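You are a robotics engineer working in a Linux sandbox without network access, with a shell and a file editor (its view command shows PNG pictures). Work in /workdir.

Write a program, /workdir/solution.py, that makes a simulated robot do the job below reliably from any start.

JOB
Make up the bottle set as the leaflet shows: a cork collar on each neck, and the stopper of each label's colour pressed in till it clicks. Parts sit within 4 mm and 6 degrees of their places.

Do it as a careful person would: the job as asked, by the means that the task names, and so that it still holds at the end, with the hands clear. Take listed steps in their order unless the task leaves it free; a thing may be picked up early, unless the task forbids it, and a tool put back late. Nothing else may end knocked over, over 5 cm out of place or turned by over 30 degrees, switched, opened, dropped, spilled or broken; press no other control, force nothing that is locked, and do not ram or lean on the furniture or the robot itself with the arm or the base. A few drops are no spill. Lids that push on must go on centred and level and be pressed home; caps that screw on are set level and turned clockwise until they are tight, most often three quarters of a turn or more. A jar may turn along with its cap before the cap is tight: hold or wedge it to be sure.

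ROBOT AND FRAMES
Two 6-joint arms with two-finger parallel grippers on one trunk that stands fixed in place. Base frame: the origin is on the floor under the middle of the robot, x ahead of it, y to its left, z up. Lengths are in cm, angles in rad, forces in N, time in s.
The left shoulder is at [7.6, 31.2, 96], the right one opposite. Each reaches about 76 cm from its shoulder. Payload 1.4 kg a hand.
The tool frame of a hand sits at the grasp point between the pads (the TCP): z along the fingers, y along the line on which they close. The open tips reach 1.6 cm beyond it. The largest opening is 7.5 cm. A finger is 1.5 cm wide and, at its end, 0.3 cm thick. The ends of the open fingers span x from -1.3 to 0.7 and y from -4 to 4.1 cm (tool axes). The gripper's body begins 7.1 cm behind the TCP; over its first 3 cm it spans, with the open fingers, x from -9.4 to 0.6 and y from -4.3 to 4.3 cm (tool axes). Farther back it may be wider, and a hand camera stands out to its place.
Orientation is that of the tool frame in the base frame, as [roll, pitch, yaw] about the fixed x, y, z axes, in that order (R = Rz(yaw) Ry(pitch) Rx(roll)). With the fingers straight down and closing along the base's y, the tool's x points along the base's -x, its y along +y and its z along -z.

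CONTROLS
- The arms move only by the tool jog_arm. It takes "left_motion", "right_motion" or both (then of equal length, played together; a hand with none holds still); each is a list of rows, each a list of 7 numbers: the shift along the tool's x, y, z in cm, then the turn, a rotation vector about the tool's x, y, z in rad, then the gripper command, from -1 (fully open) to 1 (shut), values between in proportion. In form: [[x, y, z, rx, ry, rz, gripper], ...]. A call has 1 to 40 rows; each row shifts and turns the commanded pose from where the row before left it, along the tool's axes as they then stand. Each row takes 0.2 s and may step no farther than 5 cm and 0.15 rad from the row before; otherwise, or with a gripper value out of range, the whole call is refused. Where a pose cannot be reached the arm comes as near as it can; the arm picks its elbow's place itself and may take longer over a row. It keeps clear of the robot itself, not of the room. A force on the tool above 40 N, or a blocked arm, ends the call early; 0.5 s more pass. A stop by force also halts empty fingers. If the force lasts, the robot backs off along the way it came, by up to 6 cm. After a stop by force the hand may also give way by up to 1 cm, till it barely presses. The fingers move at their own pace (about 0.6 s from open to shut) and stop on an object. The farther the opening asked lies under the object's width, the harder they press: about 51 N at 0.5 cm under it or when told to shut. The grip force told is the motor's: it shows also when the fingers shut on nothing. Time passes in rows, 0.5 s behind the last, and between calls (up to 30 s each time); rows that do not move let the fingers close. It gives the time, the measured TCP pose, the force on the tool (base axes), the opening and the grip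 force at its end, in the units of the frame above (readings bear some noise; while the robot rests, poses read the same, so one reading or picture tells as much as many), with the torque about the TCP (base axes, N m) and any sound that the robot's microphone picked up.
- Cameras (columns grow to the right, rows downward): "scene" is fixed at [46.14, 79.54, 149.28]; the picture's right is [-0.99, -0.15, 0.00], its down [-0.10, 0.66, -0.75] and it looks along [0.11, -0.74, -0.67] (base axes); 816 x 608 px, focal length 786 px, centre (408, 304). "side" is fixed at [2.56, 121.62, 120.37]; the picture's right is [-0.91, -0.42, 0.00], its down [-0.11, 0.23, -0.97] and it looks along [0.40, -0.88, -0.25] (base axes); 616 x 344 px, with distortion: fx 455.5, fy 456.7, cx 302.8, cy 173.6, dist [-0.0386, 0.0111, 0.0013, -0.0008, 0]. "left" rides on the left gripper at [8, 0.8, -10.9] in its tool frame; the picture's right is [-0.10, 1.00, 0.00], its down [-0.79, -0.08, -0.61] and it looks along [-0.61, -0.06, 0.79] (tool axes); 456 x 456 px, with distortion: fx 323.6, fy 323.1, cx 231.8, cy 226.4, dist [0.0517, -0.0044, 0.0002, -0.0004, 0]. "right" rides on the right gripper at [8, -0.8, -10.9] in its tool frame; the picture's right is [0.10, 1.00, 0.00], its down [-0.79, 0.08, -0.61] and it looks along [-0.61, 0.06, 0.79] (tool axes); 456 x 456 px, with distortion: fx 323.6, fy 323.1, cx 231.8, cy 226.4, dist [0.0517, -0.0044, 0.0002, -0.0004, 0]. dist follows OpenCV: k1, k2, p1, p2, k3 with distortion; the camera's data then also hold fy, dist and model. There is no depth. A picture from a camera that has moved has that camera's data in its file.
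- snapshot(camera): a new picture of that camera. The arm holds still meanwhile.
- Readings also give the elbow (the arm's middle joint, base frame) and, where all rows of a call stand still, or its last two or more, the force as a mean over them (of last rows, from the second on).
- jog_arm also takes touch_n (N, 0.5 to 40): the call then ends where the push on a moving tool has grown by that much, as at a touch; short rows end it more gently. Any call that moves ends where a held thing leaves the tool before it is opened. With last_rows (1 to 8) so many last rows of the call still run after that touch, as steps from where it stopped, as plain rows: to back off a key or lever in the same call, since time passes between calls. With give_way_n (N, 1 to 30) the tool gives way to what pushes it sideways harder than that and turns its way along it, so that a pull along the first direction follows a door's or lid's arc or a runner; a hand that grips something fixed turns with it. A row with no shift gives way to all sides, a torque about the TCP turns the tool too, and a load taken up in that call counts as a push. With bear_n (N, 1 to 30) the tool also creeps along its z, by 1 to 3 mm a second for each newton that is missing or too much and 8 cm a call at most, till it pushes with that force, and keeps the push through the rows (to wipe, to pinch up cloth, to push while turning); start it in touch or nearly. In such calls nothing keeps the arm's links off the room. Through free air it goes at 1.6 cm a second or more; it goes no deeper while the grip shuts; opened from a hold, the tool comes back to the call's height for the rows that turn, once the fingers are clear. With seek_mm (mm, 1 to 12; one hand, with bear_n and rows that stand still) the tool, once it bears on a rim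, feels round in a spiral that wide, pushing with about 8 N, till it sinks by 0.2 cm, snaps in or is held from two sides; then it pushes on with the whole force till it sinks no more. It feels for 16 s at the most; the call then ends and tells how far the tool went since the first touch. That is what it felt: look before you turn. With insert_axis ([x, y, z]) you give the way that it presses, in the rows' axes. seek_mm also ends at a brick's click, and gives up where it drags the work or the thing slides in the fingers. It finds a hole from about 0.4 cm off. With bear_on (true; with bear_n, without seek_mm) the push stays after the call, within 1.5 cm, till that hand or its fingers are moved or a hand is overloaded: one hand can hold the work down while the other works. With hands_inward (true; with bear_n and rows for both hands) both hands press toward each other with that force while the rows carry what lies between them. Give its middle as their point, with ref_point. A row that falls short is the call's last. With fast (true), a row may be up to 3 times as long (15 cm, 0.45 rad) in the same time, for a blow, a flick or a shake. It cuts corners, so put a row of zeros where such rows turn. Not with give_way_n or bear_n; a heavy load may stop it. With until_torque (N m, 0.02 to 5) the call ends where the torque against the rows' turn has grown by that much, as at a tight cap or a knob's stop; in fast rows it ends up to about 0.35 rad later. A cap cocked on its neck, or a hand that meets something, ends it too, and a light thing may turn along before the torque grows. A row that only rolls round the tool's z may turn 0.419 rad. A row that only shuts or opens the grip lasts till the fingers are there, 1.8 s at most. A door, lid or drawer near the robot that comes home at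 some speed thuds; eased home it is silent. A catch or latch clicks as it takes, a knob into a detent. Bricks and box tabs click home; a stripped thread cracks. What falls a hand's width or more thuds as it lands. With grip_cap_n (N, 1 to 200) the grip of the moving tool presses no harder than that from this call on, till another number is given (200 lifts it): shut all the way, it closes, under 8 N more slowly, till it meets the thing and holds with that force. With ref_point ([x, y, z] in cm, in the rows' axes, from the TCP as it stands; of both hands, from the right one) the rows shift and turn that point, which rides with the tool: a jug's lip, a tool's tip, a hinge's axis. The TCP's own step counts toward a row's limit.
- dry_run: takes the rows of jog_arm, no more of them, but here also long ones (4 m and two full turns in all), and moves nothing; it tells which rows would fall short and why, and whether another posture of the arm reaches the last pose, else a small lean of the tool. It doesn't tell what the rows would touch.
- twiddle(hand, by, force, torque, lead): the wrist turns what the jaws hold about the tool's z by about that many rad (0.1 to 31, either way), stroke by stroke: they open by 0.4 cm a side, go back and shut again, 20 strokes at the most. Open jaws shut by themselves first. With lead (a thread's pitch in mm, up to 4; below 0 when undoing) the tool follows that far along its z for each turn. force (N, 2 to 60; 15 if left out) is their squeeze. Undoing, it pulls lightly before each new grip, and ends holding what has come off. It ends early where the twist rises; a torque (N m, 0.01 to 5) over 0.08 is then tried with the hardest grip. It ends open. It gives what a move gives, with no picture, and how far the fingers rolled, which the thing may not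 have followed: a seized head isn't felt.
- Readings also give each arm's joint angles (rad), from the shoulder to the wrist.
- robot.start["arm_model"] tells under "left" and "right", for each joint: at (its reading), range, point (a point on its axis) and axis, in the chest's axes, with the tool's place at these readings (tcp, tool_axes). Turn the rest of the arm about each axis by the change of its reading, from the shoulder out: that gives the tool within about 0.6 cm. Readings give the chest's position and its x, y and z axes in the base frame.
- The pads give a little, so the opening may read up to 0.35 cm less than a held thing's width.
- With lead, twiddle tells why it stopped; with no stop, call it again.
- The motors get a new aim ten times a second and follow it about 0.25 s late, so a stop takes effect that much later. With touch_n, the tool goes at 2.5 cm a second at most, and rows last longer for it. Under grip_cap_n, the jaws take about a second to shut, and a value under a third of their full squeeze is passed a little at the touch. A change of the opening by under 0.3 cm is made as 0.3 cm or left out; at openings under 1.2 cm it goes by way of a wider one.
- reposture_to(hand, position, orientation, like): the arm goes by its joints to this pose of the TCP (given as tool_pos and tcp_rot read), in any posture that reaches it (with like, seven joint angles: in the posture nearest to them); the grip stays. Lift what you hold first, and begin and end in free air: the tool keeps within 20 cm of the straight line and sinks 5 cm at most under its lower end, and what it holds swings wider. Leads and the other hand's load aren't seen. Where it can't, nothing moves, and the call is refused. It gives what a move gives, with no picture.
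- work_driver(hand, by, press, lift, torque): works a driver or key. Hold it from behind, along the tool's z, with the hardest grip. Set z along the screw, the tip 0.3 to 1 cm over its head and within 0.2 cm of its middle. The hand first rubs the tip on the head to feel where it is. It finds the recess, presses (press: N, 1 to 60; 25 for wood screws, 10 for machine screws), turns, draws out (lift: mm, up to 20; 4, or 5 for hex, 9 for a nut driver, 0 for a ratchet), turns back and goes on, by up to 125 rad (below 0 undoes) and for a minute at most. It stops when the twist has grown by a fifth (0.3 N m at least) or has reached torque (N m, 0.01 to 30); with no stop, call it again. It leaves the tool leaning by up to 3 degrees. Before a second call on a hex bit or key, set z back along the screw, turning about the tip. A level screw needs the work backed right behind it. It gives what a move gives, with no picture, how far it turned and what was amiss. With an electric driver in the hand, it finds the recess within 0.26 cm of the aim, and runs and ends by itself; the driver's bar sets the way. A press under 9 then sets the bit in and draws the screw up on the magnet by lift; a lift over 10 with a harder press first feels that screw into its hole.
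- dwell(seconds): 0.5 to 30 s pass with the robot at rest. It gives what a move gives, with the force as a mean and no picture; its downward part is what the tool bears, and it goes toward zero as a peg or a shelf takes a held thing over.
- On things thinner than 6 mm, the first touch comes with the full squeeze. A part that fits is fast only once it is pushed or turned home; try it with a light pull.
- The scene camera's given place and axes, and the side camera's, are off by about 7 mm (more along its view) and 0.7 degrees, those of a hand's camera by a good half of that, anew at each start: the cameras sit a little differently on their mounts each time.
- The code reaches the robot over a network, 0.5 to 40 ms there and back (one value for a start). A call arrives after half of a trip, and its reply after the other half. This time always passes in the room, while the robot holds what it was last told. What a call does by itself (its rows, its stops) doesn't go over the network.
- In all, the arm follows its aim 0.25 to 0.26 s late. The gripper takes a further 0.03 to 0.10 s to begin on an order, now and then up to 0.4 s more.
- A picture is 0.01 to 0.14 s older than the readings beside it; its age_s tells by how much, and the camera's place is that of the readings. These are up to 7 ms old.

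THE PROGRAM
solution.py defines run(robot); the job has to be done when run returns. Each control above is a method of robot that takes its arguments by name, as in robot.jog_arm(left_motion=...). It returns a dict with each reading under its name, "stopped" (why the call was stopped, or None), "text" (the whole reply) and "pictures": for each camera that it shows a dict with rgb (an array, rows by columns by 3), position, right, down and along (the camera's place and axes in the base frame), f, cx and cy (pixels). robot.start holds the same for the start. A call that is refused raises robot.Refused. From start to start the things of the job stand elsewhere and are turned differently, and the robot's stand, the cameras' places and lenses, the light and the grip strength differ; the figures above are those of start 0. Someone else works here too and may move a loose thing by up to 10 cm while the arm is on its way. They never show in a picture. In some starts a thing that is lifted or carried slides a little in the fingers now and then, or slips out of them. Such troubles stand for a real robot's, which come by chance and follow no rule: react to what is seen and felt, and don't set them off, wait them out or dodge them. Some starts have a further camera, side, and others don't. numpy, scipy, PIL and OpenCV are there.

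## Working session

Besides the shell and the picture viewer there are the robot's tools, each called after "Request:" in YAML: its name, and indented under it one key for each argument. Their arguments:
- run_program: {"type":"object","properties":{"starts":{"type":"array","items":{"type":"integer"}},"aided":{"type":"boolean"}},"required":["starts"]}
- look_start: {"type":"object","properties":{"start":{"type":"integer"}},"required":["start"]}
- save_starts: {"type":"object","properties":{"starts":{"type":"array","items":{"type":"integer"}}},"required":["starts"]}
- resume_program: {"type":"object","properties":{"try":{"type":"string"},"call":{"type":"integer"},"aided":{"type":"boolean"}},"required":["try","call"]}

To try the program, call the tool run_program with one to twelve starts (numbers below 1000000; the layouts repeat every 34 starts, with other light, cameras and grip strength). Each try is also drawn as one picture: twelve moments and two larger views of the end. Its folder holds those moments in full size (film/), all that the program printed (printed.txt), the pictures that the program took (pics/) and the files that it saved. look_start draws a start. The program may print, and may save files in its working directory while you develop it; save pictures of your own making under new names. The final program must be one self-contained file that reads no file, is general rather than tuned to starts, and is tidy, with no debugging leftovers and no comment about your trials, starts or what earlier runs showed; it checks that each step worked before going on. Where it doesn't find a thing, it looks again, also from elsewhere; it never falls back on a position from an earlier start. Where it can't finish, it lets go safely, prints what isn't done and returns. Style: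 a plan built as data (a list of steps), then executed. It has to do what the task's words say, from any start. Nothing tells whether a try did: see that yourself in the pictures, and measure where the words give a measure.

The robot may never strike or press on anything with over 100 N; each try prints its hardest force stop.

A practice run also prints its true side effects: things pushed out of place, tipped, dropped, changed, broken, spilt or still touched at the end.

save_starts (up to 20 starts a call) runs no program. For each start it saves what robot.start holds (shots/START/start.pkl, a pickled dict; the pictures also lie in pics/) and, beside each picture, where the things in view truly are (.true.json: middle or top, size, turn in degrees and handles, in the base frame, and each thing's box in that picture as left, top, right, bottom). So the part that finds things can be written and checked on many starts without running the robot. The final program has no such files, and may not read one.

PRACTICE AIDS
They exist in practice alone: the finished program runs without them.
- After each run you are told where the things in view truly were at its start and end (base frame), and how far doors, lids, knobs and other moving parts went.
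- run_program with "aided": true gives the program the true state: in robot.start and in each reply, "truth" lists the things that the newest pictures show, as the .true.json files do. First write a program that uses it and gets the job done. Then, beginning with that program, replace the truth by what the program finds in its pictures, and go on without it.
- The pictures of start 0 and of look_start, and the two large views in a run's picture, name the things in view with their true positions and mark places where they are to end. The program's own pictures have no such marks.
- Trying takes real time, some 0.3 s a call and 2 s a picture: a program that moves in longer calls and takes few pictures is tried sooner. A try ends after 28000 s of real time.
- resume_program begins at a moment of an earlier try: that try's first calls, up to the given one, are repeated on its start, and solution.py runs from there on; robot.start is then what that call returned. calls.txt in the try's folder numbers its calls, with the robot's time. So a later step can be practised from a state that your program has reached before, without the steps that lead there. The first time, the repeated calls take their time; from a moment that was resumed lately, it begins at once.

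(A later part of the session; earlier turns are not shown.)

```bash
cd /workdir; cat src/5_finding.py src/6_arm.py
```

```text
# ------------------------------------------------------------------ finding

def facing(places, eye):
    """Spins poses of a round part about its axis till their x axis faces the eye."""
    axes, toward = places[:, :3, 2], eye - places[:, :3, 3]
    fronts = unit(toward - axes * (toward * axes).sum(1, keepdims=True))
    spun = places.copy()
    spun[:, :3, 0], spun[:, :3, 1] = fronts, np.cross(axes, fronts)
    return spun


def spread_over(places, points):
    """The points as each of many poses carries them."""
    return points @ places[:, :3, :3].transpose(0, 2, 1) + places[:, None, :3, 3]


def paint_match(picture, thing, blockers):
    """How well the patches that the picture should show of a thing have their colours, and no rival's."""
    eye = picture.camera.position()
    place = facing(thing.pose()[None], eye)[0] if thing.shape.walls else thing.pose()
    matches = []
    for patch, *paints in zip(thing.shape.patches, thing.paints, *thing.rivals):
        points = carry(place, patch)
        shown = picture.covers(points) & ~hidden(points, eye, blockers, thing)
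        if shown.mean() > 0.3:
            matches.append([picture.likeness(paint, points[shown]).mean() for paint in paints])
    if not matches:
        return 0.3
    own, *rivals = np.prod(matches, 0) ** (1 / len(matches))
    return own * (0.3 if max(rivals, default=0) > own + 0.05 else 1)


def steep(picture, points):
    """Whether the camera looks down on the points steeply enough to tell small things apart."""
    return unit(picture.camera.position() - points)[..., 2] > 0.42


def table_share(picture, centre, radius, blockers):
    """How much of a ring on the table looks like table, of the part in view; None if too little is."""
    points = ring(radius, TABLE_HEIGHT, count=24)[0] + (centre[0], centre[1], 0)
    shown = picture.covers(points) & ~hidden(points, picture.camera.position(), blockers)
    return picture.likeness("table", points[shown]).mean() if shown.sum() >= 6 else None


def rough_merits(picture, thing, places):
    """A quick rating of many poses of about the same tilt, by colours and edges."""
    eye, shape = picture.camera.position(), thing.shape
    places = facing(places, eye) if shape.walls else places
    own_eye, colours = carry(inverse(places[len(places) // 2]), eye), np.ones(len(places))
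    for patch, paint in zip(shape.patches, thing.paints):
        colours *= (0.1 + 0.9 * picture.likeness(paint, spread_over(places, patch)).mean(1)) ** (1 / len(thing.paints))
    likely = np.flatnonzero(colours > max(0.25, 0.6 * colours.max()))
    merits = np.zeros(len(places))
    points, steps = shape.outline(own_eye)
    shown = np.flatnonzero(~shape.hides(points, own_eye))
    shown = shown[::1 + len(shown) // 48]
    for some in np.array_split(likely, 1 + len(likely) // 5000) if len(likely) else []:
        starts = spread_over(places[some], points[shown])
        pixels = picture.project(starts)
        along = picture.project(spread_over(places[some], (points + 0.1 * steps)[shown])) - pixels
        inside = ((pixels > 0) & (pixels < picture.size)).all(-1)
        merits[some] = colours[some] * (0.15 + (picture.edge_scores(pixels, along) * inside).mean(1))
    return merits


def resting_places(picture, thing, tilt, blockers, reach):
    """Batches of the poses in view in which a thing could rest, within reach of where it was last."""
    shape, eye = thing.shape, picture.camera.position()
    if shape is LEAFLET:
        spacing, headings = 0.8, np.radians(np.arange(-111, -68, 3))
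    elif not shape.walls:
        spacing, headings = 1.0, np.radians(np.arange(0, 180, 5))
    else:
        spacing, headings = 0.4, np.radians(np.arange(0, 360, 15)) if 0 < tilt < np.pi else [0.0]
    grid = table_grid(spacing)
    grid = grid[length(grid[:, :2] - thing.position()[:2]) < reach]
    for blocker in blockers:
        if blocker.shape in (STAND, HOLDER) and shape.walls and thing.missed and tilt in shape.tilts:
            grid[blocker.shape.distance(carry(inverse(blocker.pose()), grid + Z)) < 0, 2] += blocker.shape.height
    middles = grid + Z * (carry(shape.resting(tilt, 0), Z * shape.height / 2)[2] - TABLE_HEIGHT)
    seen = picture.covers(middles, 0) & (length(middles - eye) > shape.height / 2 + 3)
    if shape.walls:
        seen[seen] = steep(picture, middles[seen]) & ~hidden(middles[seen] + Z * 0.5, eye, blockers)
    for heading in headings if seen.any() else []:
        places = np.tile(shape.resting(tilt, heading), (seen.sum(), 1, 1))
        places[:, :3, 3] += grid[seen] - Z * TABLE_HEIGHT
        yield places


def slack(shape, place, shift, turning):
    """Doubts of a resting pose: along the table, about the vertical where that shows, and in tilt if it is propped."""
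    rise, tilt = (0.3, 0.15) if shape.needs_prop(place) else (0.0, 0.0)
    turning *= not shape.walls or abs(place[2, 2]) < 0.999
    return twists(place[:3, 2] * shape.height / 2, np.eye(3)) * (shift, shift, rise, tilt, tilt, turning)


def clashes(thing, other, eye):
    """Whether a thing would stand in another, or be one with a thing of its kind as the eye sees them."""
    lines_of_sight = unit(np.array([thing.middle(), other.middle()]) - eye) * length(thing.middle() - eye)
    return (other.shape.distance(carry(inverse(other.pose()), thing.middle())) < 0.4
            or (other.shape is thing.shape and length(lines_of_sight[0] - lines_of_sight[1]) < thing.shape.radius))


def examine(picture, thing, place, blockers):
    """Fits a thing to the picture from a rough pose, leaving the belief alone; returns a merit and the fitted pose."""
    scratch, shape = Belief(), thing.shape
    view, trial = copy.copy(picture), Thing(scratch, shape, paints=thing.paints)
    view.camera, trial.rivals = Frame(scratch, None, picture.camera.pose()), thing.rivals
    if shape is STAND and place[:3, 0] @ thing.pose()[:3, 0] < 0:
        place = place @ HALF_TURN
    trial.attach(None, place, slack(shape, place, *((0.5, 0.12) if shape.walls else (1.0, 0.05))))
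    others, shown = [blocker for blocker in blockers if not blocker.rides(thing)], [trial]
    for rider in (blocker for blocker in blockers if blocker.rides(thing)):
        shown.append(Thing(scratch, rider.shape))
        shown[-1].attach(trial, inverse(thing.pose()) @ rider.pose(), np.zeros(6))
    trace = track(view, [trial], others + shown, least=0.2).get(trial)
    if trace is None or any(clashes(trial, other, view.camera.position()) for other in others):
        return 0.0, place
    merit = trace.support * paint_match(view, trial, others + shown) * min(1, trace.share / (0.8 if shape.walls else 0.55))
    around = table_share(view, trial.middle(), shape.radius + 1.5, others + shown) if shape.walls else None
    if shape.needs_prop(trial.pose()):
        skin = carry(trial.pose(), shape.outline(X * 50)[0])
        gap = min(other.shape.distance(carry(inverse(other.pose()), skin)).min() for other in others)
        merit *= 0.9 if abs(gap) < 1.0 else 0.4
    return merit * (1 if around is None else min(1, around / 0.6)), trial.pose()


def find(picture, thing, blockers, tilts, reach):
    """The merit and pose of the best match for a thing in a picture."""
    found = []
    for tilt in tilts:
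        merits, places = [np.zeros(0)], [np.zeros((0, 4, 4))]
        for batch in resting_places(picture, thing, tilt, blockers, reach if tilt in thing.shape.tilts else 15.0):
            rated = rough_merits(picture, thing, batch)
            best = np.argsort(-rated)[:300]
            merits.append(rated[best])
            places.append(batch[best])
        merits, places = np.concatenate(merits), np.concatenate(places)
        for _ in range(4):
            if merits.max(initial=0) > 0.1:
                best = merits.argmax()
                merit, place = examine(picture, thing, places[best], blockers)
                found.append((merit - sum(0.1 for mirage in thing.mirages if thing.shape.apart(mirage, place) < 3), place))
                merits[thing.shape.apart(places, places[best]) < 1.5] = 0
        if any(merit > 0.7 for merit, _ in found):
            break
    return max(found, key=lambda match: match[0], default=(0.0, None))


# ------------------------------------------------------------------ arms

class Arm:
    """One arm with its hand and camera. Goals are true poses; friction and the load's weight are fed forward."""
    FRICTION = np.array([0.0063, 0.0072, 0.0068, 0.012, 0.0115, 0.0102])
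    FRICTION_BY_LOAD = np.array([0.0, 0.0015, 0.0015, 0.005, 0.008, 0.0])
    DROOP = np.array([0.0, 0.002, 0.0027, 0.0, 0.0, 0.0])
    STIFFNESS = np.array([80.0, 80.0, 80.0, 20.0, 10.0, 10.0])
    LENS_AXES = np.array([[-0.0975, -0.787, -0.609], [0.995, -0.077, -0.060], [0.0, -0.612, 0.791]])
    BOTTLE_WEIGHT = 1.2

    def __init__(self, robot, belief, name):
        self.robot, self.name, self.side = robot, name, SIDES[name]
        self.linkage = Linkage(belief, self.side)
        mirror = np.array([[self.side, 1, 1], [1, self.side, self.side], [1, 1, 1]])
        mount = pose((8.0, 0.78 * self.side, -10.9), Rotation.from_matrix(self.LENS_AXES * mirror).as_matrix())
        self.camera = Frame(belief, self.linkage, mount, (0.27, 0.25, 0.36, 0.005, 0.005, 0.005))
        self.hand, self.links = Thing(belief, gripper(FULL_OPENING)), Thing(belief, Shape("arm", []))
        self.hand.parent = self.linkage
        self.reply, self.opening, self.load = robot.start, FULL_OPENING, None
        self.joints = self.read_joints()
        self.assume_at_rest()
        self.direction, self.extra_friction, self.way_out = np.zeros(6, int), np.zeros(6), []
        self.synced = self.parked = self.heard_click = False
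        self.take(robot.start)

    def read_joints(self):
        rotation = Rotation.from_euler("xyz", self.reply[f"{self.name}_tcp_rot"]).as_matrix()
        joints = backward(self.side, pose(self.reply[f"{self.name}_tool_pos"], rotation))
        return np.delete(self.reply[f"{self.name}_joint angles"], 2) if joints is None else joints

    def take(self, reply):
        self.reply, self.push = reply, reply[f"{self.name}_contact_force"][2]
        self.joints, self.width = self.read_joints(), reply[f"{self.name}_gripper_width"]
        self.heard_click |= any(line.startswith("heard") and ("snap" in line or "click" in line)
                                for line in reply["text"].splitlines())
        self.linkage.observe(self.joints, np.tanh((self.command - self.joints) / 0.004))
        self.hand.shape = gripper(self.width)
        self.links.shape = self.outline_links()

    def outline_links(self):
        """The room that the links, the wrist's motor and the camera's rod take up."""
        _, points, directions = forward(self.side, self.joints)
        points = carry(self.linkage.mounting(), points)
        palm, lens = carry(self.pose(), [(-4.4, 0, -13), (9, 0, -12)])
        bones = [(a, b, 4.2) for a, b in itertools.pairwise([*points[1:], palm])]
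        bones += [(points[4], points[4] + 6.5 * self.side * directions[4], 3.5), (palm, lens, 1.6)]
        cube = np.array(list(itertools.product((-1, 1), repeat=3)))
        return Shape("arm", [Hull([*(a + half * cube), *(b + half * cube)]) for a, b, half in bones])

    def pose(self):
        return self.linkage.pose()

    def holds(self, shape):
        return -0.7 < self.width - 2 * shape.radius < 0.35

    def rows(self, commands):
        """The rows for some joint commands, as finely as the robot takes them, and the commanded pose at their end."""
        rows, aim = [], self.aim
        for joints in commands:
            step = inverse(aim) @ forward(self.side, joints)[0]
            shift, twist = step[:3, 3].round(2), np.radians(np.degrees(turn_vector(step[:3, :3])).round(2))
            rows.append([*shift.tolist(), *twist.tolist(), 1 - 2 * self.opening / FULL_OPENING])
            aim = aim @ pose(shift, turn(twist))
        return {f"{self.name}_motion": rows}, aim

    def assume_at_rest(self):
        """Takes the commanded pose to be the measured one."""
        self.command, self.aim = self.joints, forward(self.side, self.joints)[0]

    def passes(self, route):
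        """Whether the robot would let the arm through these joint readings."""
        try:
            return "fall short" not in self.robot.dry_run(**self.rows(route)[0])["text"]
        except self.robot.Refused:
            return False

    def stride(self, start, end):
        """The share of a full row that a joint step takes."""
        step = inverse(forward(self.side, start)[0]) @ forward(self.side, end)[0]
        return max(length(step[:3, 3]) / 4.5, length(turn_vector(step[:3, :3])) / 0.13, np.abs(end - start).max() / 0.15)

    def play(self, goals):
        """Runs through joint commands, a row each unless the step is too long for one."""
        commands = [self.command]
        for goal in np.clip(goals, JOINT_LOW + 0.005, JOINT_HIGH - 0.005):
            commands += list(np.linspace(commands[-1], goal, int(self.stride(commands[-1], goal)) + 2)[1:])
        for first in range(1, len(commands), 40):
            part = commands[first:first + 40]
            rows, aim = self.rows(part)
            reply = self.robot.jog_arm(**rows)
            self.command, self.aim = part[-1], aim
            self.take(reply)
            trouble = reply["stopped"] or ("it fell short" if "out of reach" in reply["text"] else None)
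            if trouble:
                self.synced = False
                self.assume_at_rest()
            if self.load and not self.holds(self.load.shape):
                raise Setback(f"the {self.load.name} slipped from the {self.name} hand")
            if trouble:
                raise Obstruction(f"the {self.name} arm stopped: {trouble}")

    def sync(self):
        """Pins the robot's commanded pose down, which a stop of either arm leaves unknown."""
        tool = forward(self.side, self.joints)[0]
        angles = Rotation.from_matrix(tool[:3, :3]).as_euler("xyz")
        try:
            reply = self.robot.reposture_to(hand=self.name, position=tool[:3, 3].tolist(), orientation=angles.tolist(),
                                            like=np.insert(self.joints, 2, 0).tolist())
        except self.robot.Refused:
            return
        self.synced = not reply["stopped"]
        self.assume_at_rest()
        self.take(reply)

    def levers(self, joints):
        """The joints' torques (N m) that push the tool down with one newton."""
        tool, points, directions = forward(self.side, joints)
        return -0.01 * np.cross(directions, tool[:3, 3] - points)[:, 2]

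    def order(self, joints, direction=0):
        """The command that makes the joints stop at some readings if they come in a direction; 0 urges them neither way."""
        weights = np.abs(gravity_torques(*forward(self.side, joints)))
        friction = self.FRICTION + self.FRICTION_BY_LOAD * weights + self.extra_friction
        weight = self.BOTTLE_WEIGHT if self.load and self.load.shape is BOTTLE else 0.0
        return joints + direction * friction - self.DROOP - weight * self.levers(joints) / self.STIFFNESS

    def follow(self, route, pace=0.8, free=True):
        """Moves through joint readings, easing in and out; moves in free air teach the friction."""
        route = np.array([self.joints, *route])
        marks = np.cumsum([0] + [self.stride(a, b) + 1e-6 for a, b in itertools.pairwise(route)])
        count = int(marks[-1] / pace) + 2
        speeds = np.minimum(np.minimum(np.arange(count), np.arange(count)[::-1]) * 0.35 + 0.35, 1)
        places = np.cumsum(speeds) / speeds.sum() * marks[-1]
        commands, anchor = [self.command], self.joints.copy()
        for stop in np.array([np.interp(places, marks, column) for column in route.T]).T:
            moving = np.abs(stop - anchor) > 0.0008
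            self.direction[moving], anchor[moving] = np.sign(stop - anchor)[moving], stop[moving]
            commands.append(np.where(moving, self.order(stop, self.direction), commands[-1]))
        self.play(commands[1:] + commands[-1:])
        if free and self.synced:
            shortfall = self.direction * (route[-1] - self.joints).clip(-0.008, 0.008) * (np.abs(route[-1] - route[0]) > 0.03)
            self.extra_friction = (self.extra_friction + 0.15 * shortfall).clip(-0.004, 0.008)

    def straight(self, start, end):
        """Joint readings along the straight way between two poses."""
        shift, twist = end[:3, 3] - start[:3, 3], turn_vector(end[:3, :3] @ start[:3, :3].T)
        shares = np.linspace(0, 1, int(max(length(shift) / 2, length(twist) / 0.1)) + 2)[1:]
        route = [self.linkage.solve(pose(start[:3, 3] + k * shift, turn(k * twist) @ start[:3, :3]), self.direction)
                 for k in shares]
        if any(joints is None or joint_margin(joints) < -0.02 for joints in route):
            raise Obstruction(f"the {self.name} arm cannot reach there")
        return route

    def glide(self, *goals, pace=0.55, free=True):
        """Moves in straight lines through poses."""
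        legs = [self.straight(a, b) for a, b in itertools.pairwise([self.pose(), *goals])]
        self.follow([joints for leg in legs for joints in leg], pace, free)

    def crossing(self, point, goal):
        """How far a point in the tool's frame misses a goal if the shoulder alone lowers it, and the slopes of that."""
        point = carry(self.pose(), point)
        slopes = twists_at(point, self.linkage.joint_motions())[:3]
        flatten = np.c_[np.eye(2), -slopes[:2, 1] / slopes[2, 1]]
        return flatten @ (point - goal), flatten @ slopes

    def line_up(self, point, goal, tolerance):
        """Trims the first joint and the wrist, each with a short run-up, till the point would come down on the goal."""
        trim = np.zeros(6)
        for _ in range(6):
            miss, slopes = self.crossing(point, goal)
            steps = np.zeros(6)
            steps[[0, 3]] = np.linalg.solve(slopes[:, [0, 3]], -miss)
            chosen = np.abs(steps) * length(slopes.T) > tolerance
            if not chosen.any():
                return
            wanted, self.direction[chosen] = self.joints + steps.clip(-0.04, 0.04), 1
            resting = np.r_[self.command[0], self.order(self.joints)[1:]]
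            run_up = np.where(chosen, self.order(wanted, -1) - 0.012, resting)
            arrival = np.where(chosen, self.order(wanted, 1) + trim, resting)
            self.play([run_up, run_up, (run_up + arrival) / 2, arrival, arrival])
            trim += 0.6 * chosen * (wanted - self.joints)

    def sink(self, point, height):
        """Lowers a point in the tool's frame to a height by the shoulder alone, while friction holds the other joints."""
        point, shoulder = carry(self.pose(), point), np.eye(6)[1]
        start = self.order(self.joints, shoulder)
        step = (height - point[2]) / twists_at(point, self.linkage.joint_motions())[2, 1]
        start[0], self.direction[1] = (start[0] + self.command[0]) / 2, 1
        self.play([start + shoulder * step * share for share in (0, 0.2, 0.4, 0.6, 0.8, 1, 1)])

    def lean_to(self, command):
        self.play([*np.linspace(self.command, command, 4)[1:], command])

    def press(self, forces, enough=lambda: False):
        """Pushes straight down with one force after another till it is enough, then lets up; the hand keeps its place."""
        start, rest, trim = (self.command + self.order(self.joints)) / 2, self.joints, np.zeros(6)
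        slopes = twists_at(self.pose()[:3, 3], self.linkage.joint_motions())[:2]
        for force in forces:
            torques = force * self.levers(rest)
            self.lean_to(start + trim + torques * (1 / self.STIFFNESS + Linkage.YIELD[0]))
            if enough() or self.push > 32:
                break
            drift = slopes @ (self.joints - rest - torques * Linkage.YIELD[0])
            trim[[0, 3]] -= np.linalg.solve(slopes[:, [0, 3]], drift).clip((-0.005, -0.03), (0.005, 0.03))
        self.lean_to(start)

    def ease(self):
        """Takes all push off the hand."""
        for _ in range(3):
            self.lean_to(self.joints - self.DROOP)
            if abs(self.push) < 8:
                return

    def set_opening(self, opening):
        self.opening = min(opening, FULL_OPENING)
        self.play([self.command] * 3)

    def withdraw(self):
        """Leaves the work by the way that was planned for it."""
        while self.way_out and self.way_out[0][2, 3] < self.pose()[2, 3] + 0.2:
            self.way_out.pop(0)
        if self.way_out:
            first = self.way_out[0]
            straight_up = [shifted(self.pose(), Z * (first[2, 3] - self.pose()[2, 3]))] if len(self.way_out) > 1 else [first]
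            self.glide(*straight_up, *self.way_out[1:])
        self.way_out = []
```

```bash
cd /workdir; cat src/7_planning.py src/8_scene.py
```

```text
# ------------------------------------------------------------------ planning

CEILING = TABLE_HEIGHT + 16.0
PITCHES = sorted(np.radians(np.r_[-60:50:5, 47.5, 50:62, 70:151:10, -150:-69:10]), key=lambda pitch: abs(pitch - 0.25))
SPINS = [pose(rotation=turn(Z * angle)) for angle in np.radians(np.arange(0, 360, 10))]
PINCH = np.array([0.0, 0.0, 0.9])
GRIP_HEIGHT = {"bottle": 5.4, "collar": 0.95, "stopper": 2.8}
RELAY_COST = 2.5


@dataclass
class Margins:
    """How much room a grip has; the later ones of the list are for parts that are hemmed in or far away."""
    play: float  # of the open fingers round the part
    gap: float  # between the hand and other things
    table: float  # between the hand's body and the table
    elbow: float  # its least bend
    ahead: float = 0.0  # of the part's axis beyond the pinch
    leans: tuple = (0.0,)  # of the hand to either side, as it takes the part
    drop: float = 0.0  # of a part that cannot be set right down


MARGINS = (
    Margins(2.2, 0.3, 0.8, 0.5),
    Margins(1.2, 0.3, 0.5, 0.42),
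    Margins(2.2, 0.3, 0.3, 0.42, leans=(-0.5, -0.35, 0.35, 0.5)),
    Margins(1.0, 0.0, 0.25, 0.42, ahead=0.4),
    Margins(2.0, 0.1, 0.2, 0.35, ahead=0.2, leans=(-0.55, -0.42, 0.42, 0.55)),
    Margins(1.0, 0.2, 0.2, 0.42, ahead=0.9, drop=0.5),
    Margins(0.8, 0.2, 0.2, 0.38, ahead=1.3, drop=1.5),
    Margins(0.8, -0.15, 0.1, 0.35, ahead=0.4, drop=1.5),
    Margins(0.8, 0.0, 0.1, 0.35, ahead=1.7, drop=1.5),
)


def hold_for(shape, pitch, ahead=0.0, pinch=PINCH):
    """The pose in the tool's frame of a round part that is gripped at a pitch to its axis."""
    rotation = tool_rotation(0, pitch).T
    return pose(pinch + rotation @ (ahead, 0, -GRIP_HEIGHT[shape.name]), rotation)


def hand_balls(opening):
    """Centres and radii of balls that stand for the hand, in the tool's frame."""
    balls = []
    for z, sign in itertools.product((1.4, 0.4, -0.6, -1.6, -3, -4.4, -5.8, -7.1), (1, -1)):
        back, thick = np.interp(-z, (-1.6, 0, 7.1), (-0.5, -1.9, -8)), np.interp(-z, (-1.4, 1.3, 7.1), (0.3, 0.7, 3.1))
        balls += [(x, sign * (opening / 2 + y), z, 0) for x in (0.7, back / 2, back) for y in (0, thick)]
    balls += [(x, y, -8.3, 1.5) for x in (-8, -5.6, -3.2, -0.8) for y in (-3.2, 0, 3.2)]
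    balls += [(-4.4, 0, z, 3) for z in (-12, -15, -18)] + [(-9.5, 0, -19.5, 4)]
    balls += [(x, 0, -12.5, 1.1) for x in (0, 2, 4, 6)]
    balls += [(x, y, z, 0.4) for x, z in ((7.7, -11.85), (9, -10.85), (10, -12.15), (8.7, -13.15)) for y in (-1.7, 0, 1.7)]
    return np.array(balls)


def part_balls(shape, hold):
    """The same for a part whose pose in the tool's frame is hold."""
    points = np.vstack([ring(solid.radius + 0.05, z, count=10)[0] for solid in shape.solids
                        for z in np.linspace(solid.low, solid.high, 2 + int((solid.high - solid.low) / 3))])
    return np.c_[carry(hold, points), np.zeros(len(points))]


def lowest(balls, tool):
    return (balls[:, :3] @ tool[2, :3] - balls[:, 3]).min() + tool[2, 3]


class Obstacles:
    """Things as they are believed to stand, for measuring gaps to them."""

    def __init__(self, things):
        self.entries = [(thing, inverse(thing.pose()), thing.position()) for thing in things]

    def gap(self, centres, radii, skip=None):
        least = np.inf
        for thing, back, position in self.entries:
            extent = thing.shape.radius + 3 + (thing.shape.height if back[2, 2] < 0.9 else 0)
            near = length(centres[:, :2] - position[:2]) - radii < extent
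            if thing is not skip and near.any():
                least = min(least, (thing.shape.distance(carry(back, centres[near])) - radii[near]).min())
        return least

    def sweep(self, balls, start, end, skip=None):
        """The least gap of balls on a straight way."""
        shift = end[:3, 3] - start[:3, 3]
        centres = carry(start, balls[:, :3]) + np.linspace(0, 1, int(length(shift) / 1.2) + 2)[:, None, None] * shift
        return self.gap(centres.reshape(-1, 3), np.tile(balls[:, 3], len(centres)), skip)

    def hide(self, target, eye, base):
        """Whether anything but the base and what it bears stands between the eye and a target."""
        return any(thing.shape.hides(carry(back, [target]), carry(back, eye), 0.4).any()
                   for thing, back, _ in self.entries if not base or not (thing is base or thing.rides(base)))


@dataclass(eq=False)
class Spot:
    """A pose for a part, how far it must rise from there to be free, and what it sits in or on."""
    place: np.ndarray
    rise: float = 1.2
    base: Thing = None
    leans: tuple = (0.0,)


@dataclass
class Visit:
    """A way for a hand down to a spot: from the perch to the lifted pose, then straight down to its work."""
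    arm: Arm
    spot: Spot
    spin: np.ndarray
    hold: np.ndarray
    opening: float
    cost: float = 0.0
    drop: float = 0.0
    lifted: np.ndarray = None
    perch: np.ndarray = None

    def work(self):
        return shifted(self.spot.place @ self.spin @ inverse(self.hold), Z * self.drop)

    def resembles(self, other):
        step = inverse(self.work()) @ other.work()
        return self.arm is other.arm and length(step[:3, 3]) < 2 and length(turn_vector(step[:3, :3])) < 0.3


class Planner:
    """Rates ways of taking and placing one part."""

    def __init__(self, arms, things, part, margins, barred=()):
        self.part, self.margins, self.barred = part, margins, barred
        self.arms = [arm for arm in arms if arm.load in (None, part)]
        self.obstacles = Obstacles(thing for thing in things if thing is not part and not thing.rides(part))
        self.opening = 2 * part.shape.radius + margins.play
        self.hand = hand_balls(self.opening)
        self.body = self.hand[self.hand[:, 2] < -3]
        self.holder = next((arm for arm in arms if arm.load is part), None)
        self.successor = Planner(arms, things, part, replace(margins, ahead=0.0), barred) if margins.ahead else None
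        self.visits = {}

    def posture_cost(self, arm, tool):
        joints = arm.linkage.solve(tool)
        if joints is None or joint_margin(joints) < 0.06 or joints[2] < self.margins.elbow or abs(joints[0]) > 1.9:
            return np.inf
        return (max(0, 0.2 - joint_margin(joints)) * 8 + max(0, 0.9 - joints[2]) * 4
                + 0.5 * (joints[4] - np.pi / 2) ** 2 + 0.1 * joints[5] ** 2)

    def complete(self, visit):
        """Adds the best way out, and the cost of tight gaps and of a blocked view; false if there is none."""
        arm, work, base, obstacles = visit.arm, visit.work(), visit.spot.base, self.obstacles
        lifted = visit.lifted = shifted(work, Z * visit.spot.rise)
        points = forward(arm.side, arm.linkage.solve(work))[1]
        gap = min(obstacles.sweep(self.hand, work, lifted), obstacles.gap(np.linspace(points[2], points[4], 8), np.full(8, 4.0)))
        if gap < self.margins.gap or any(visit.resembles(other) for other in self.barred):
            return False
        held, target = part_balls(self.part.shape, visit.hold), carry(visit.spot.place, Z * self.part.shape.height / 2)
        climb = max(CEILING - lowest(np.vstack([self.hand, held]), lifted), 3.0)
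        inward = unit((arm_root(arm.side) - target) * (1, 1, 0))
        ways = []
        for penalty, way in ((0, -work[:3, 2]), (0.15, Z - work[:3, 2]), (0.3, Z), (0.4, Z + 0.35 * inward - work[:3, 2] / 2)):
            perch = shifted(lifted, way * climb / way[2])
            posture = max(self.posture_cost(arm, place) for place in (lifted, perch))
            if np.isfinite(posture):
                tight = min(gap, obstacles.sweep(self.hand, lifted, perch), obstacles.sweep(held, lifted, perch, base) + 0.3)
                blocked = np.mean([obstacles.hide(target, carry(place, (8, 0, -10.9)), base) for place in (lifted, perch)])
                if tight >= self.margins.gap:
                    ways.append((penalty + 0.3 * posture + 1.5 * max(0, 1.8 - tight) ** 2 + 1.5 * blocked, perch))
                    if tight > 1.8 and not blocked:
                        break
        if ways:
            extra, visit.perch = min(ways, key=lambda option: option[0])
            visit.cost += extra
        return bool(ways)

    def best_visit(self, arm, spot, hold, drop=0.0):
        """The best workable visit to a spot with the part held so, if there is one."""
        if spot.base and length(carry(inverse(hold), PINCH)[:2]) > 0.85:
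            return None
        options, best, bound = [], None, np.inf
        grip = pose(Z * GRIP_HEIGHT[self.part.shape.name])
        for lean, spin in itertools.product((grip @ pose(rotation=turn(X * lean)) @ inverse(grip) for lean in spot.leans), SPINS):
            visit = Visit(arm, spot, spin @ lean, hold, self.opening)
            work = visit.work()
            room = min(lowest(self.hand, work) + 0.1, lowest(self.body, work) - self.margins.table) - TABLE_HEIGHT
            if work[2, 2] < -0.45 and abs(work[2, 1]) < 0.55 and room > -drop:
                visit.drop = max(0.0, -room)
                visit.cost = self.posture_cost(arm, visit.work()) + 4 * (abs(work[2, 1]) + visit.drop)
                options.append(visit)
        for visit in sorted(options, key=lambda option: option.cost):
            if visit.cost < bound - 0.15 and self.complete(visit) and visit.cost < bound:
                best, bound = visit, visit.cost
        return best

    def visit(self, arm, spot, pitch):
        if (arm, spot, pitch) not in self.visits:
            self.visits[arm, spot, pitch] = self.best_visit(arm, spot, hold_for(self.part.shape, pitch, self.margins.ahead))
        return self.visits[arm, spot, pitch]

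    def transfer(self, start, goal, bound=np.inf):
        """The cost and the visits of the cheapest way from start to goal in one grip; no start means from the hand."""
        if start is None:
            placing = self.best_visit(self.holder, goal, self.part.local(), self.margins.drop)
            return (placing.cost, [placing]) if placing and placing.cost < bound else (np.inf, [])
        best = []
        for pitch, arm in itertools.product(PITCHES, self.arms):
            cost = (5 if goal.base else 1) * min(abs(pitch - 0.25), 1.3) ** 2
            for spot in (goal, start) if goal.base else (start, goal):
                visit = self.visit(arm, spot, pitch) if cost < bound - 0.15 else None
                cost += visit.cost if visit else np.inf
            if cost < bound:
                bound, best = cost, [self.visit(arm, start, pitch), self.visit(arm, goal, pitch)]
        return (bound if best else np.inf), best

    def stations(self, goal, places, tier):
        """Where the part may go next, each with its toll and the later move that it must allow.

        Tier 0 is the goal, tier 1 are standing rests, and tier 2 lying ones, for a part that has to be turned over.
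        """
        if tier == 0:
            return [(0.0, goal, None)] if goal else []
        shape = self.part.shape
        room = np.array([shape.radius if tier == 1 else shape.height / 2 + 1])
        free = [place for place in places if self.obstacles.gap(np.array([[*place, TABLE_HEIGHT + 1]]), room) > 2.5]
        rests = [Spot(shape.resting(0, 0, place)) for place in free[:12 if tier == 1 else 4]]
        if tier == 1:
            return [(RELAY_COST + 0.03 * rank, rest, goal and (rest, goal)) for rank, rest in enumerate(rests)]
        stations = []
        for rest, heading in itertools.product(rests, np.radians(np.arange(0, 360, 45))):
            lying, tipped = (Spot(shape.resting(tilt, heading, rest.place[:2, 3])) for tilt in (shape.tilts[1], 1.8))
            stations += [(2 * RELAY_COST, lying, (lying, rest)), (2 * RELAY_COST + 1, tipped, (lying, rest))]
        return stations

    def next_visits(self, start, goal, places, tiers):
        """The visits of the best next move: a taking and a placing, or a placing alone for a part in a hand."""
        if start and not any(self.visit(arm, start, pitch) for pitch in PITCHES for arm in self.arms):
            return []
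        least, best = np.inf, []
        for tier in tiers:
            if least < (0, RELAY_COST + 1, np.inf)[tier]:
                break
            for toll, spot, later in self.stations(goal, places, tier):
                cost, visits = self.transfer(start, spot, least - toll)
                if visits and later:
                    cost += (self.successor or self).transfer(*later, least - toll - cost)[0]
                if toll + cost < least:
                    least, best = toll + cost, visits
        return best


# ------------------------------------------------------------------ the scene

SET = (("green", "red"), ("brown", "black"), ("blue", "white"), ("clear", "yellow"))  # glass and label, from the left


class Scene:
    """All that is known of the table, kept up to date from pictures."""

    def __init__(self, robot):
        self.robot, self.belief = robot, Belief()
        belief, pictures = self.belief, robot.start["pictures"]
        self.arms = [Arm(robot, belief, name) for name in SIDES]
        fixed = pictures["scene"]
        axes = Rotation.from_matrix(np.c_[fixed["right"], fixed["down"], fixed["along"]]).as_matrix()
        self.cameras = {arm.name: arm.camera for arm in self.arms}
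        self.cameras["scene"] = Frame(belief, None, pose(fixed["position"], axes), [0.7] * 3 + [0.01] * 3)
        self.trunk, self.leaflet = Thing(belief, TRUNK), Thing(belief, LEAFLET, paints=("ink", "white"))
        self.stand = Thing(belief, STAND, paints=("dark wood", "hollow", "table"))
        self.holder = Thing(belief, HOLDER, paints=("pale wood", "hollow", "table"))
        self.bottles = [Thing(belief, BOTTLE, glass, (label, glass)) for glass, label in SET]
        self.stoppers = [Thing(belief, STOPPER, label, (label, "cork")) for _, label in SET]
        self.collars = [Thing(belief, COLLAR, "cork", ("cork",)) for _ in SET]
        for kind in (self.bottles, self.stoppers):
            for thing in kind:
                thing.rivals = [other.paints for other in kind if other is not thing]
        self.things = [self.stand, self.holder, self.leaflet, *self.bottles, *self.stoppers, *self.collars]
        self.plate_evidence, self.thorough, self.footprints = 0.0, False, []
        for arm in self.arms:
            track(Picture(pictures[arm.name], arm.camera), [arm.hand], [])

    def obstacles(self):
        return [thing for thing in self.things if thing.sightings] + [self.trunk]

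    def blockers(self, picture):
        links = [arm.links for arm in self.arms if arm.camera is not picture.camera]
        return self.obstacles() + [arm.hand for arm in self.arms] + links

    def look(self, camera):
        """Takes a picture and brings the belief up to date; returns the things that turned up in a new place."""
        picture = Picture(self.robot.snapshot(camera=camera)["pictures"][camera], self.cameras[camera])
        for arm in self.arms:
            if arm.load and arm.name == camera:
                self.watch_load(picture, arm)
        loads = [arm.load for arm in self.arms]
        standing = [thing for thing in self.things if thing.sightings and thing is not self.leaflet and thing not in loads]
        merits = {thing: self.verdict(picture, trace) for thing, trace in self.follow(picture, standing).items()}
        merits = {thing: float(merit) for thing, merit in merits.items() if merit is not None}
        for thing, merit in merits.items():
            thing.missed = merit < 0.18
            thing.sightings += merit > 0.3 and length(picture.camera.position() - thing.found_from) > 3
            if thing.missed and thing.sightings == 1:
                thing.lose()
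        turned_up = []
        for thing in self.things:
            doubtful = not thing.sightings or thing.missed or (merits.get(thing, 1) < 0.45 and not thing.parent)
            if doubtful and thing not in loads and self.search(picture, thing, merits.get(thing, 0)):
                turned_up.append(thing)
        self.footprints += [thing.position()[:2] for thing in merits if thing.sightings == 2 and thing.parent is None]
        if self.stand.sightings and not self.stand.missed:
            self.read_plate(picture)
        return turned_up

    def verdict(self, picture, trace):
        """How well a picture bears out a thing's place and colours, or None where it cannot tell."""
        thing, familiar = trace.thing, trace.thing.sightings >= 2
        near = length(picture.camera.position() - thing.middle()) < 25
        if trace.share < 0.5 or not (near or steep(picture, thing.middle())):
            return trace.support if familiar and trace.share > 0.25 and trace.support > 0.55 else None
        if trace.end_on and (thing.shape is BOTTLE or (familiar and trace.support < 0.45)):
            return trace.support if trace.support < 0.1 or (familiar and trace.support > 0.45) else None
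        paint = paint_match(picture, thing, self.blockers(picture))
        return trace.support * (max(paint, trace.support) if familiar else paint)

    def follow(self, picture, things):
        """Tracks the things; where they are off, it tries if doubting the arm or their seating explains that."""
        belief, linkage = self.belief, picture.camera.parent

        def agreement(traces, witnesses):
            heard = [traces[thing] for thing in witnesses if thing in traces and not traces[thing].end_on]
            shares = np.array([trace.share for trace in heard])
            return shares @ [trace.support for trace in heard] / shares.sum() if shares.sum() > 0.25 else np.nan

        prior = belief.mean.copy(), belief.cov.copy()
        traces = track(picture, things, self.blockers(picture))
        outcome, suspects = (belief.mean, belief.cov), [(linkage, things)] if linkage else []
        suspects += [(thing, [thing] + [rider for rider in things if rider.rides(thing)]) for thing in traces if thing.parent]
        for suspect, witnesses in suspects:
            before = agreement(traces, witnesses)
            if before < 0.5:
                belief.mean, belief.cov = prior[0].copy(), prior[1].copy()
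                suspect.doubt()
                retried = track(picture, things, self.blockers(picture))
                if agreement(retried, witnesses) > max(0.58, before + 0.2):
                    return retried
                belief.mean, belief.cov = outcome
        return traces

    def watch_load(self, picture, arm):
        """Finds how the part now sits between the fingers, where it may have slid."""
        part, down = arm.load, -arm.pose()[2, :3]
        swing = np.r_[np.cross(Y, part.local()[:3, 3] - PINCH), Y]
        for slide, angle in ((0.08, 0.012), (0.6, 0.15)):
            self.belief.loosen(part.block, np.c_[np.r_[down * slide, 0, 0, 0], np.r_[X * slide / 3, 0, 0, 0], swing * angle])
            trace = track(picture, [part], self.blockers(picture)).get(part)
            part.missed = trace is None or trace.support < 0.4
            if not part.missed:
                return

    def search(self, picture, thing, merit_now):
        """Looks for a thing that is not where it was; tells whether it turned up somewhere else."""
        known = thing.sightings or thing.missed
        blockers = [other for other in self.blockers(picture) if other is not thing and (other.parent or not other.missed)]
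        tilts = thing.shape.tilts + thing.shape.slants * bool(known) if known or self.thorough else thing.shape.tilts[:1]
        merit, place = find(picture, thing, blockers, tilts, 15.0 if thing.sightings else np.inf)
        if merit < max(0.6 if thing.parent else 0.36 if self.thorough else 0.45, merit_now + 0.15):
            return False
        step = inverse(thing.pose()) @ place
        if thing.parent and length(step[:2, 3]) < 2 * thing.shape.radius:
            return False
        moved = not thing.sightings or length(step[:3, 3]) > 0.7 or step[2, 2] < 0.95
        doubts = slack(thing.shape, place, 5.0, 0.3) if thing is not self.leaflet else (5, 5, 1, 0.04, 0.04, 0.3)
        if moved:
            thing.last_sure = thing.pose() if thing.sightings > 1 else thing.last_sure
            thing.sightings, thing.found_from = 1, picture.camera.position()
        thing.attach(None, place, doubts)
        thing.missed = False
        drop = fit(self.belief, [Trace(picture, thing, blockers + [thing])], self.belief.mean.copy(), (2, 2))[0]
        self.belief.cov = self.belief.cov - drop
        if thing is self.stand and moved:
            self.plate_evidence = min(self.plate_evidence, 0.1)
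        return moved

    def read_plate(self, picture):
        """Weighs which long side of the stand bears the brass plate, and keeps that side toward the stand's -y."""
        place, eye, blockers = self.stand.pose(), picture.camera.position(), self.blockers(picture)
        for sign in (1, -1):
            middle, ends = (carry(place, [(x, -3.85 * sign, z) for x in xs for z in (1.1, 1.5, 1.9)])
                            for xs in ((-4, -3, -1.5, 0, 1.5, 3, 4), (-12, -9, -7, 7, 9, 12)))
            middle, ends = (points[picture.covers(points) & ~hidden(points, eye, blockers, self.stand)]
                            for points in (middle, ends))
            squareness = -sign * unit(eye - place[:3, 3]) @ place[:3, 1]
            if len(middle) >= 9 and len(ends) >= 6 and squareness > 0.2:
                brass = picture.likeness("brass", middle).mean() - picture.likeness("brass", ends).mean()
                self.plate_evidence += sign * (brass - 0.2) * min(1, squareness / 0.4)
        if self.plate_evidence < 0:
            self.stand.home, self.plate_evidence = self.stand.home @ HALF_TURN, -self.plate_evidence

    def width(self, side):
        """How far out to one side the room is known to be free: over the robot's platform and round the things."""
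        return max([44.0] + [side * y + 10 for _, y in self.footprints])

    def free_places(self):
        """Places that must be on the table, because they lie amid things that stood on it; the handiest come first."""
        planes, grid = ConvexHull(self.footprints).equations, table_grid(5.0)[:, :2]
        grid = grid[(grid @ planes[:, :2].T + planes[:, 2]).max(1) < -1.5]
        return grid[np.argsort(length((grid - (38, 0)) * (1, 1.3)))]
```

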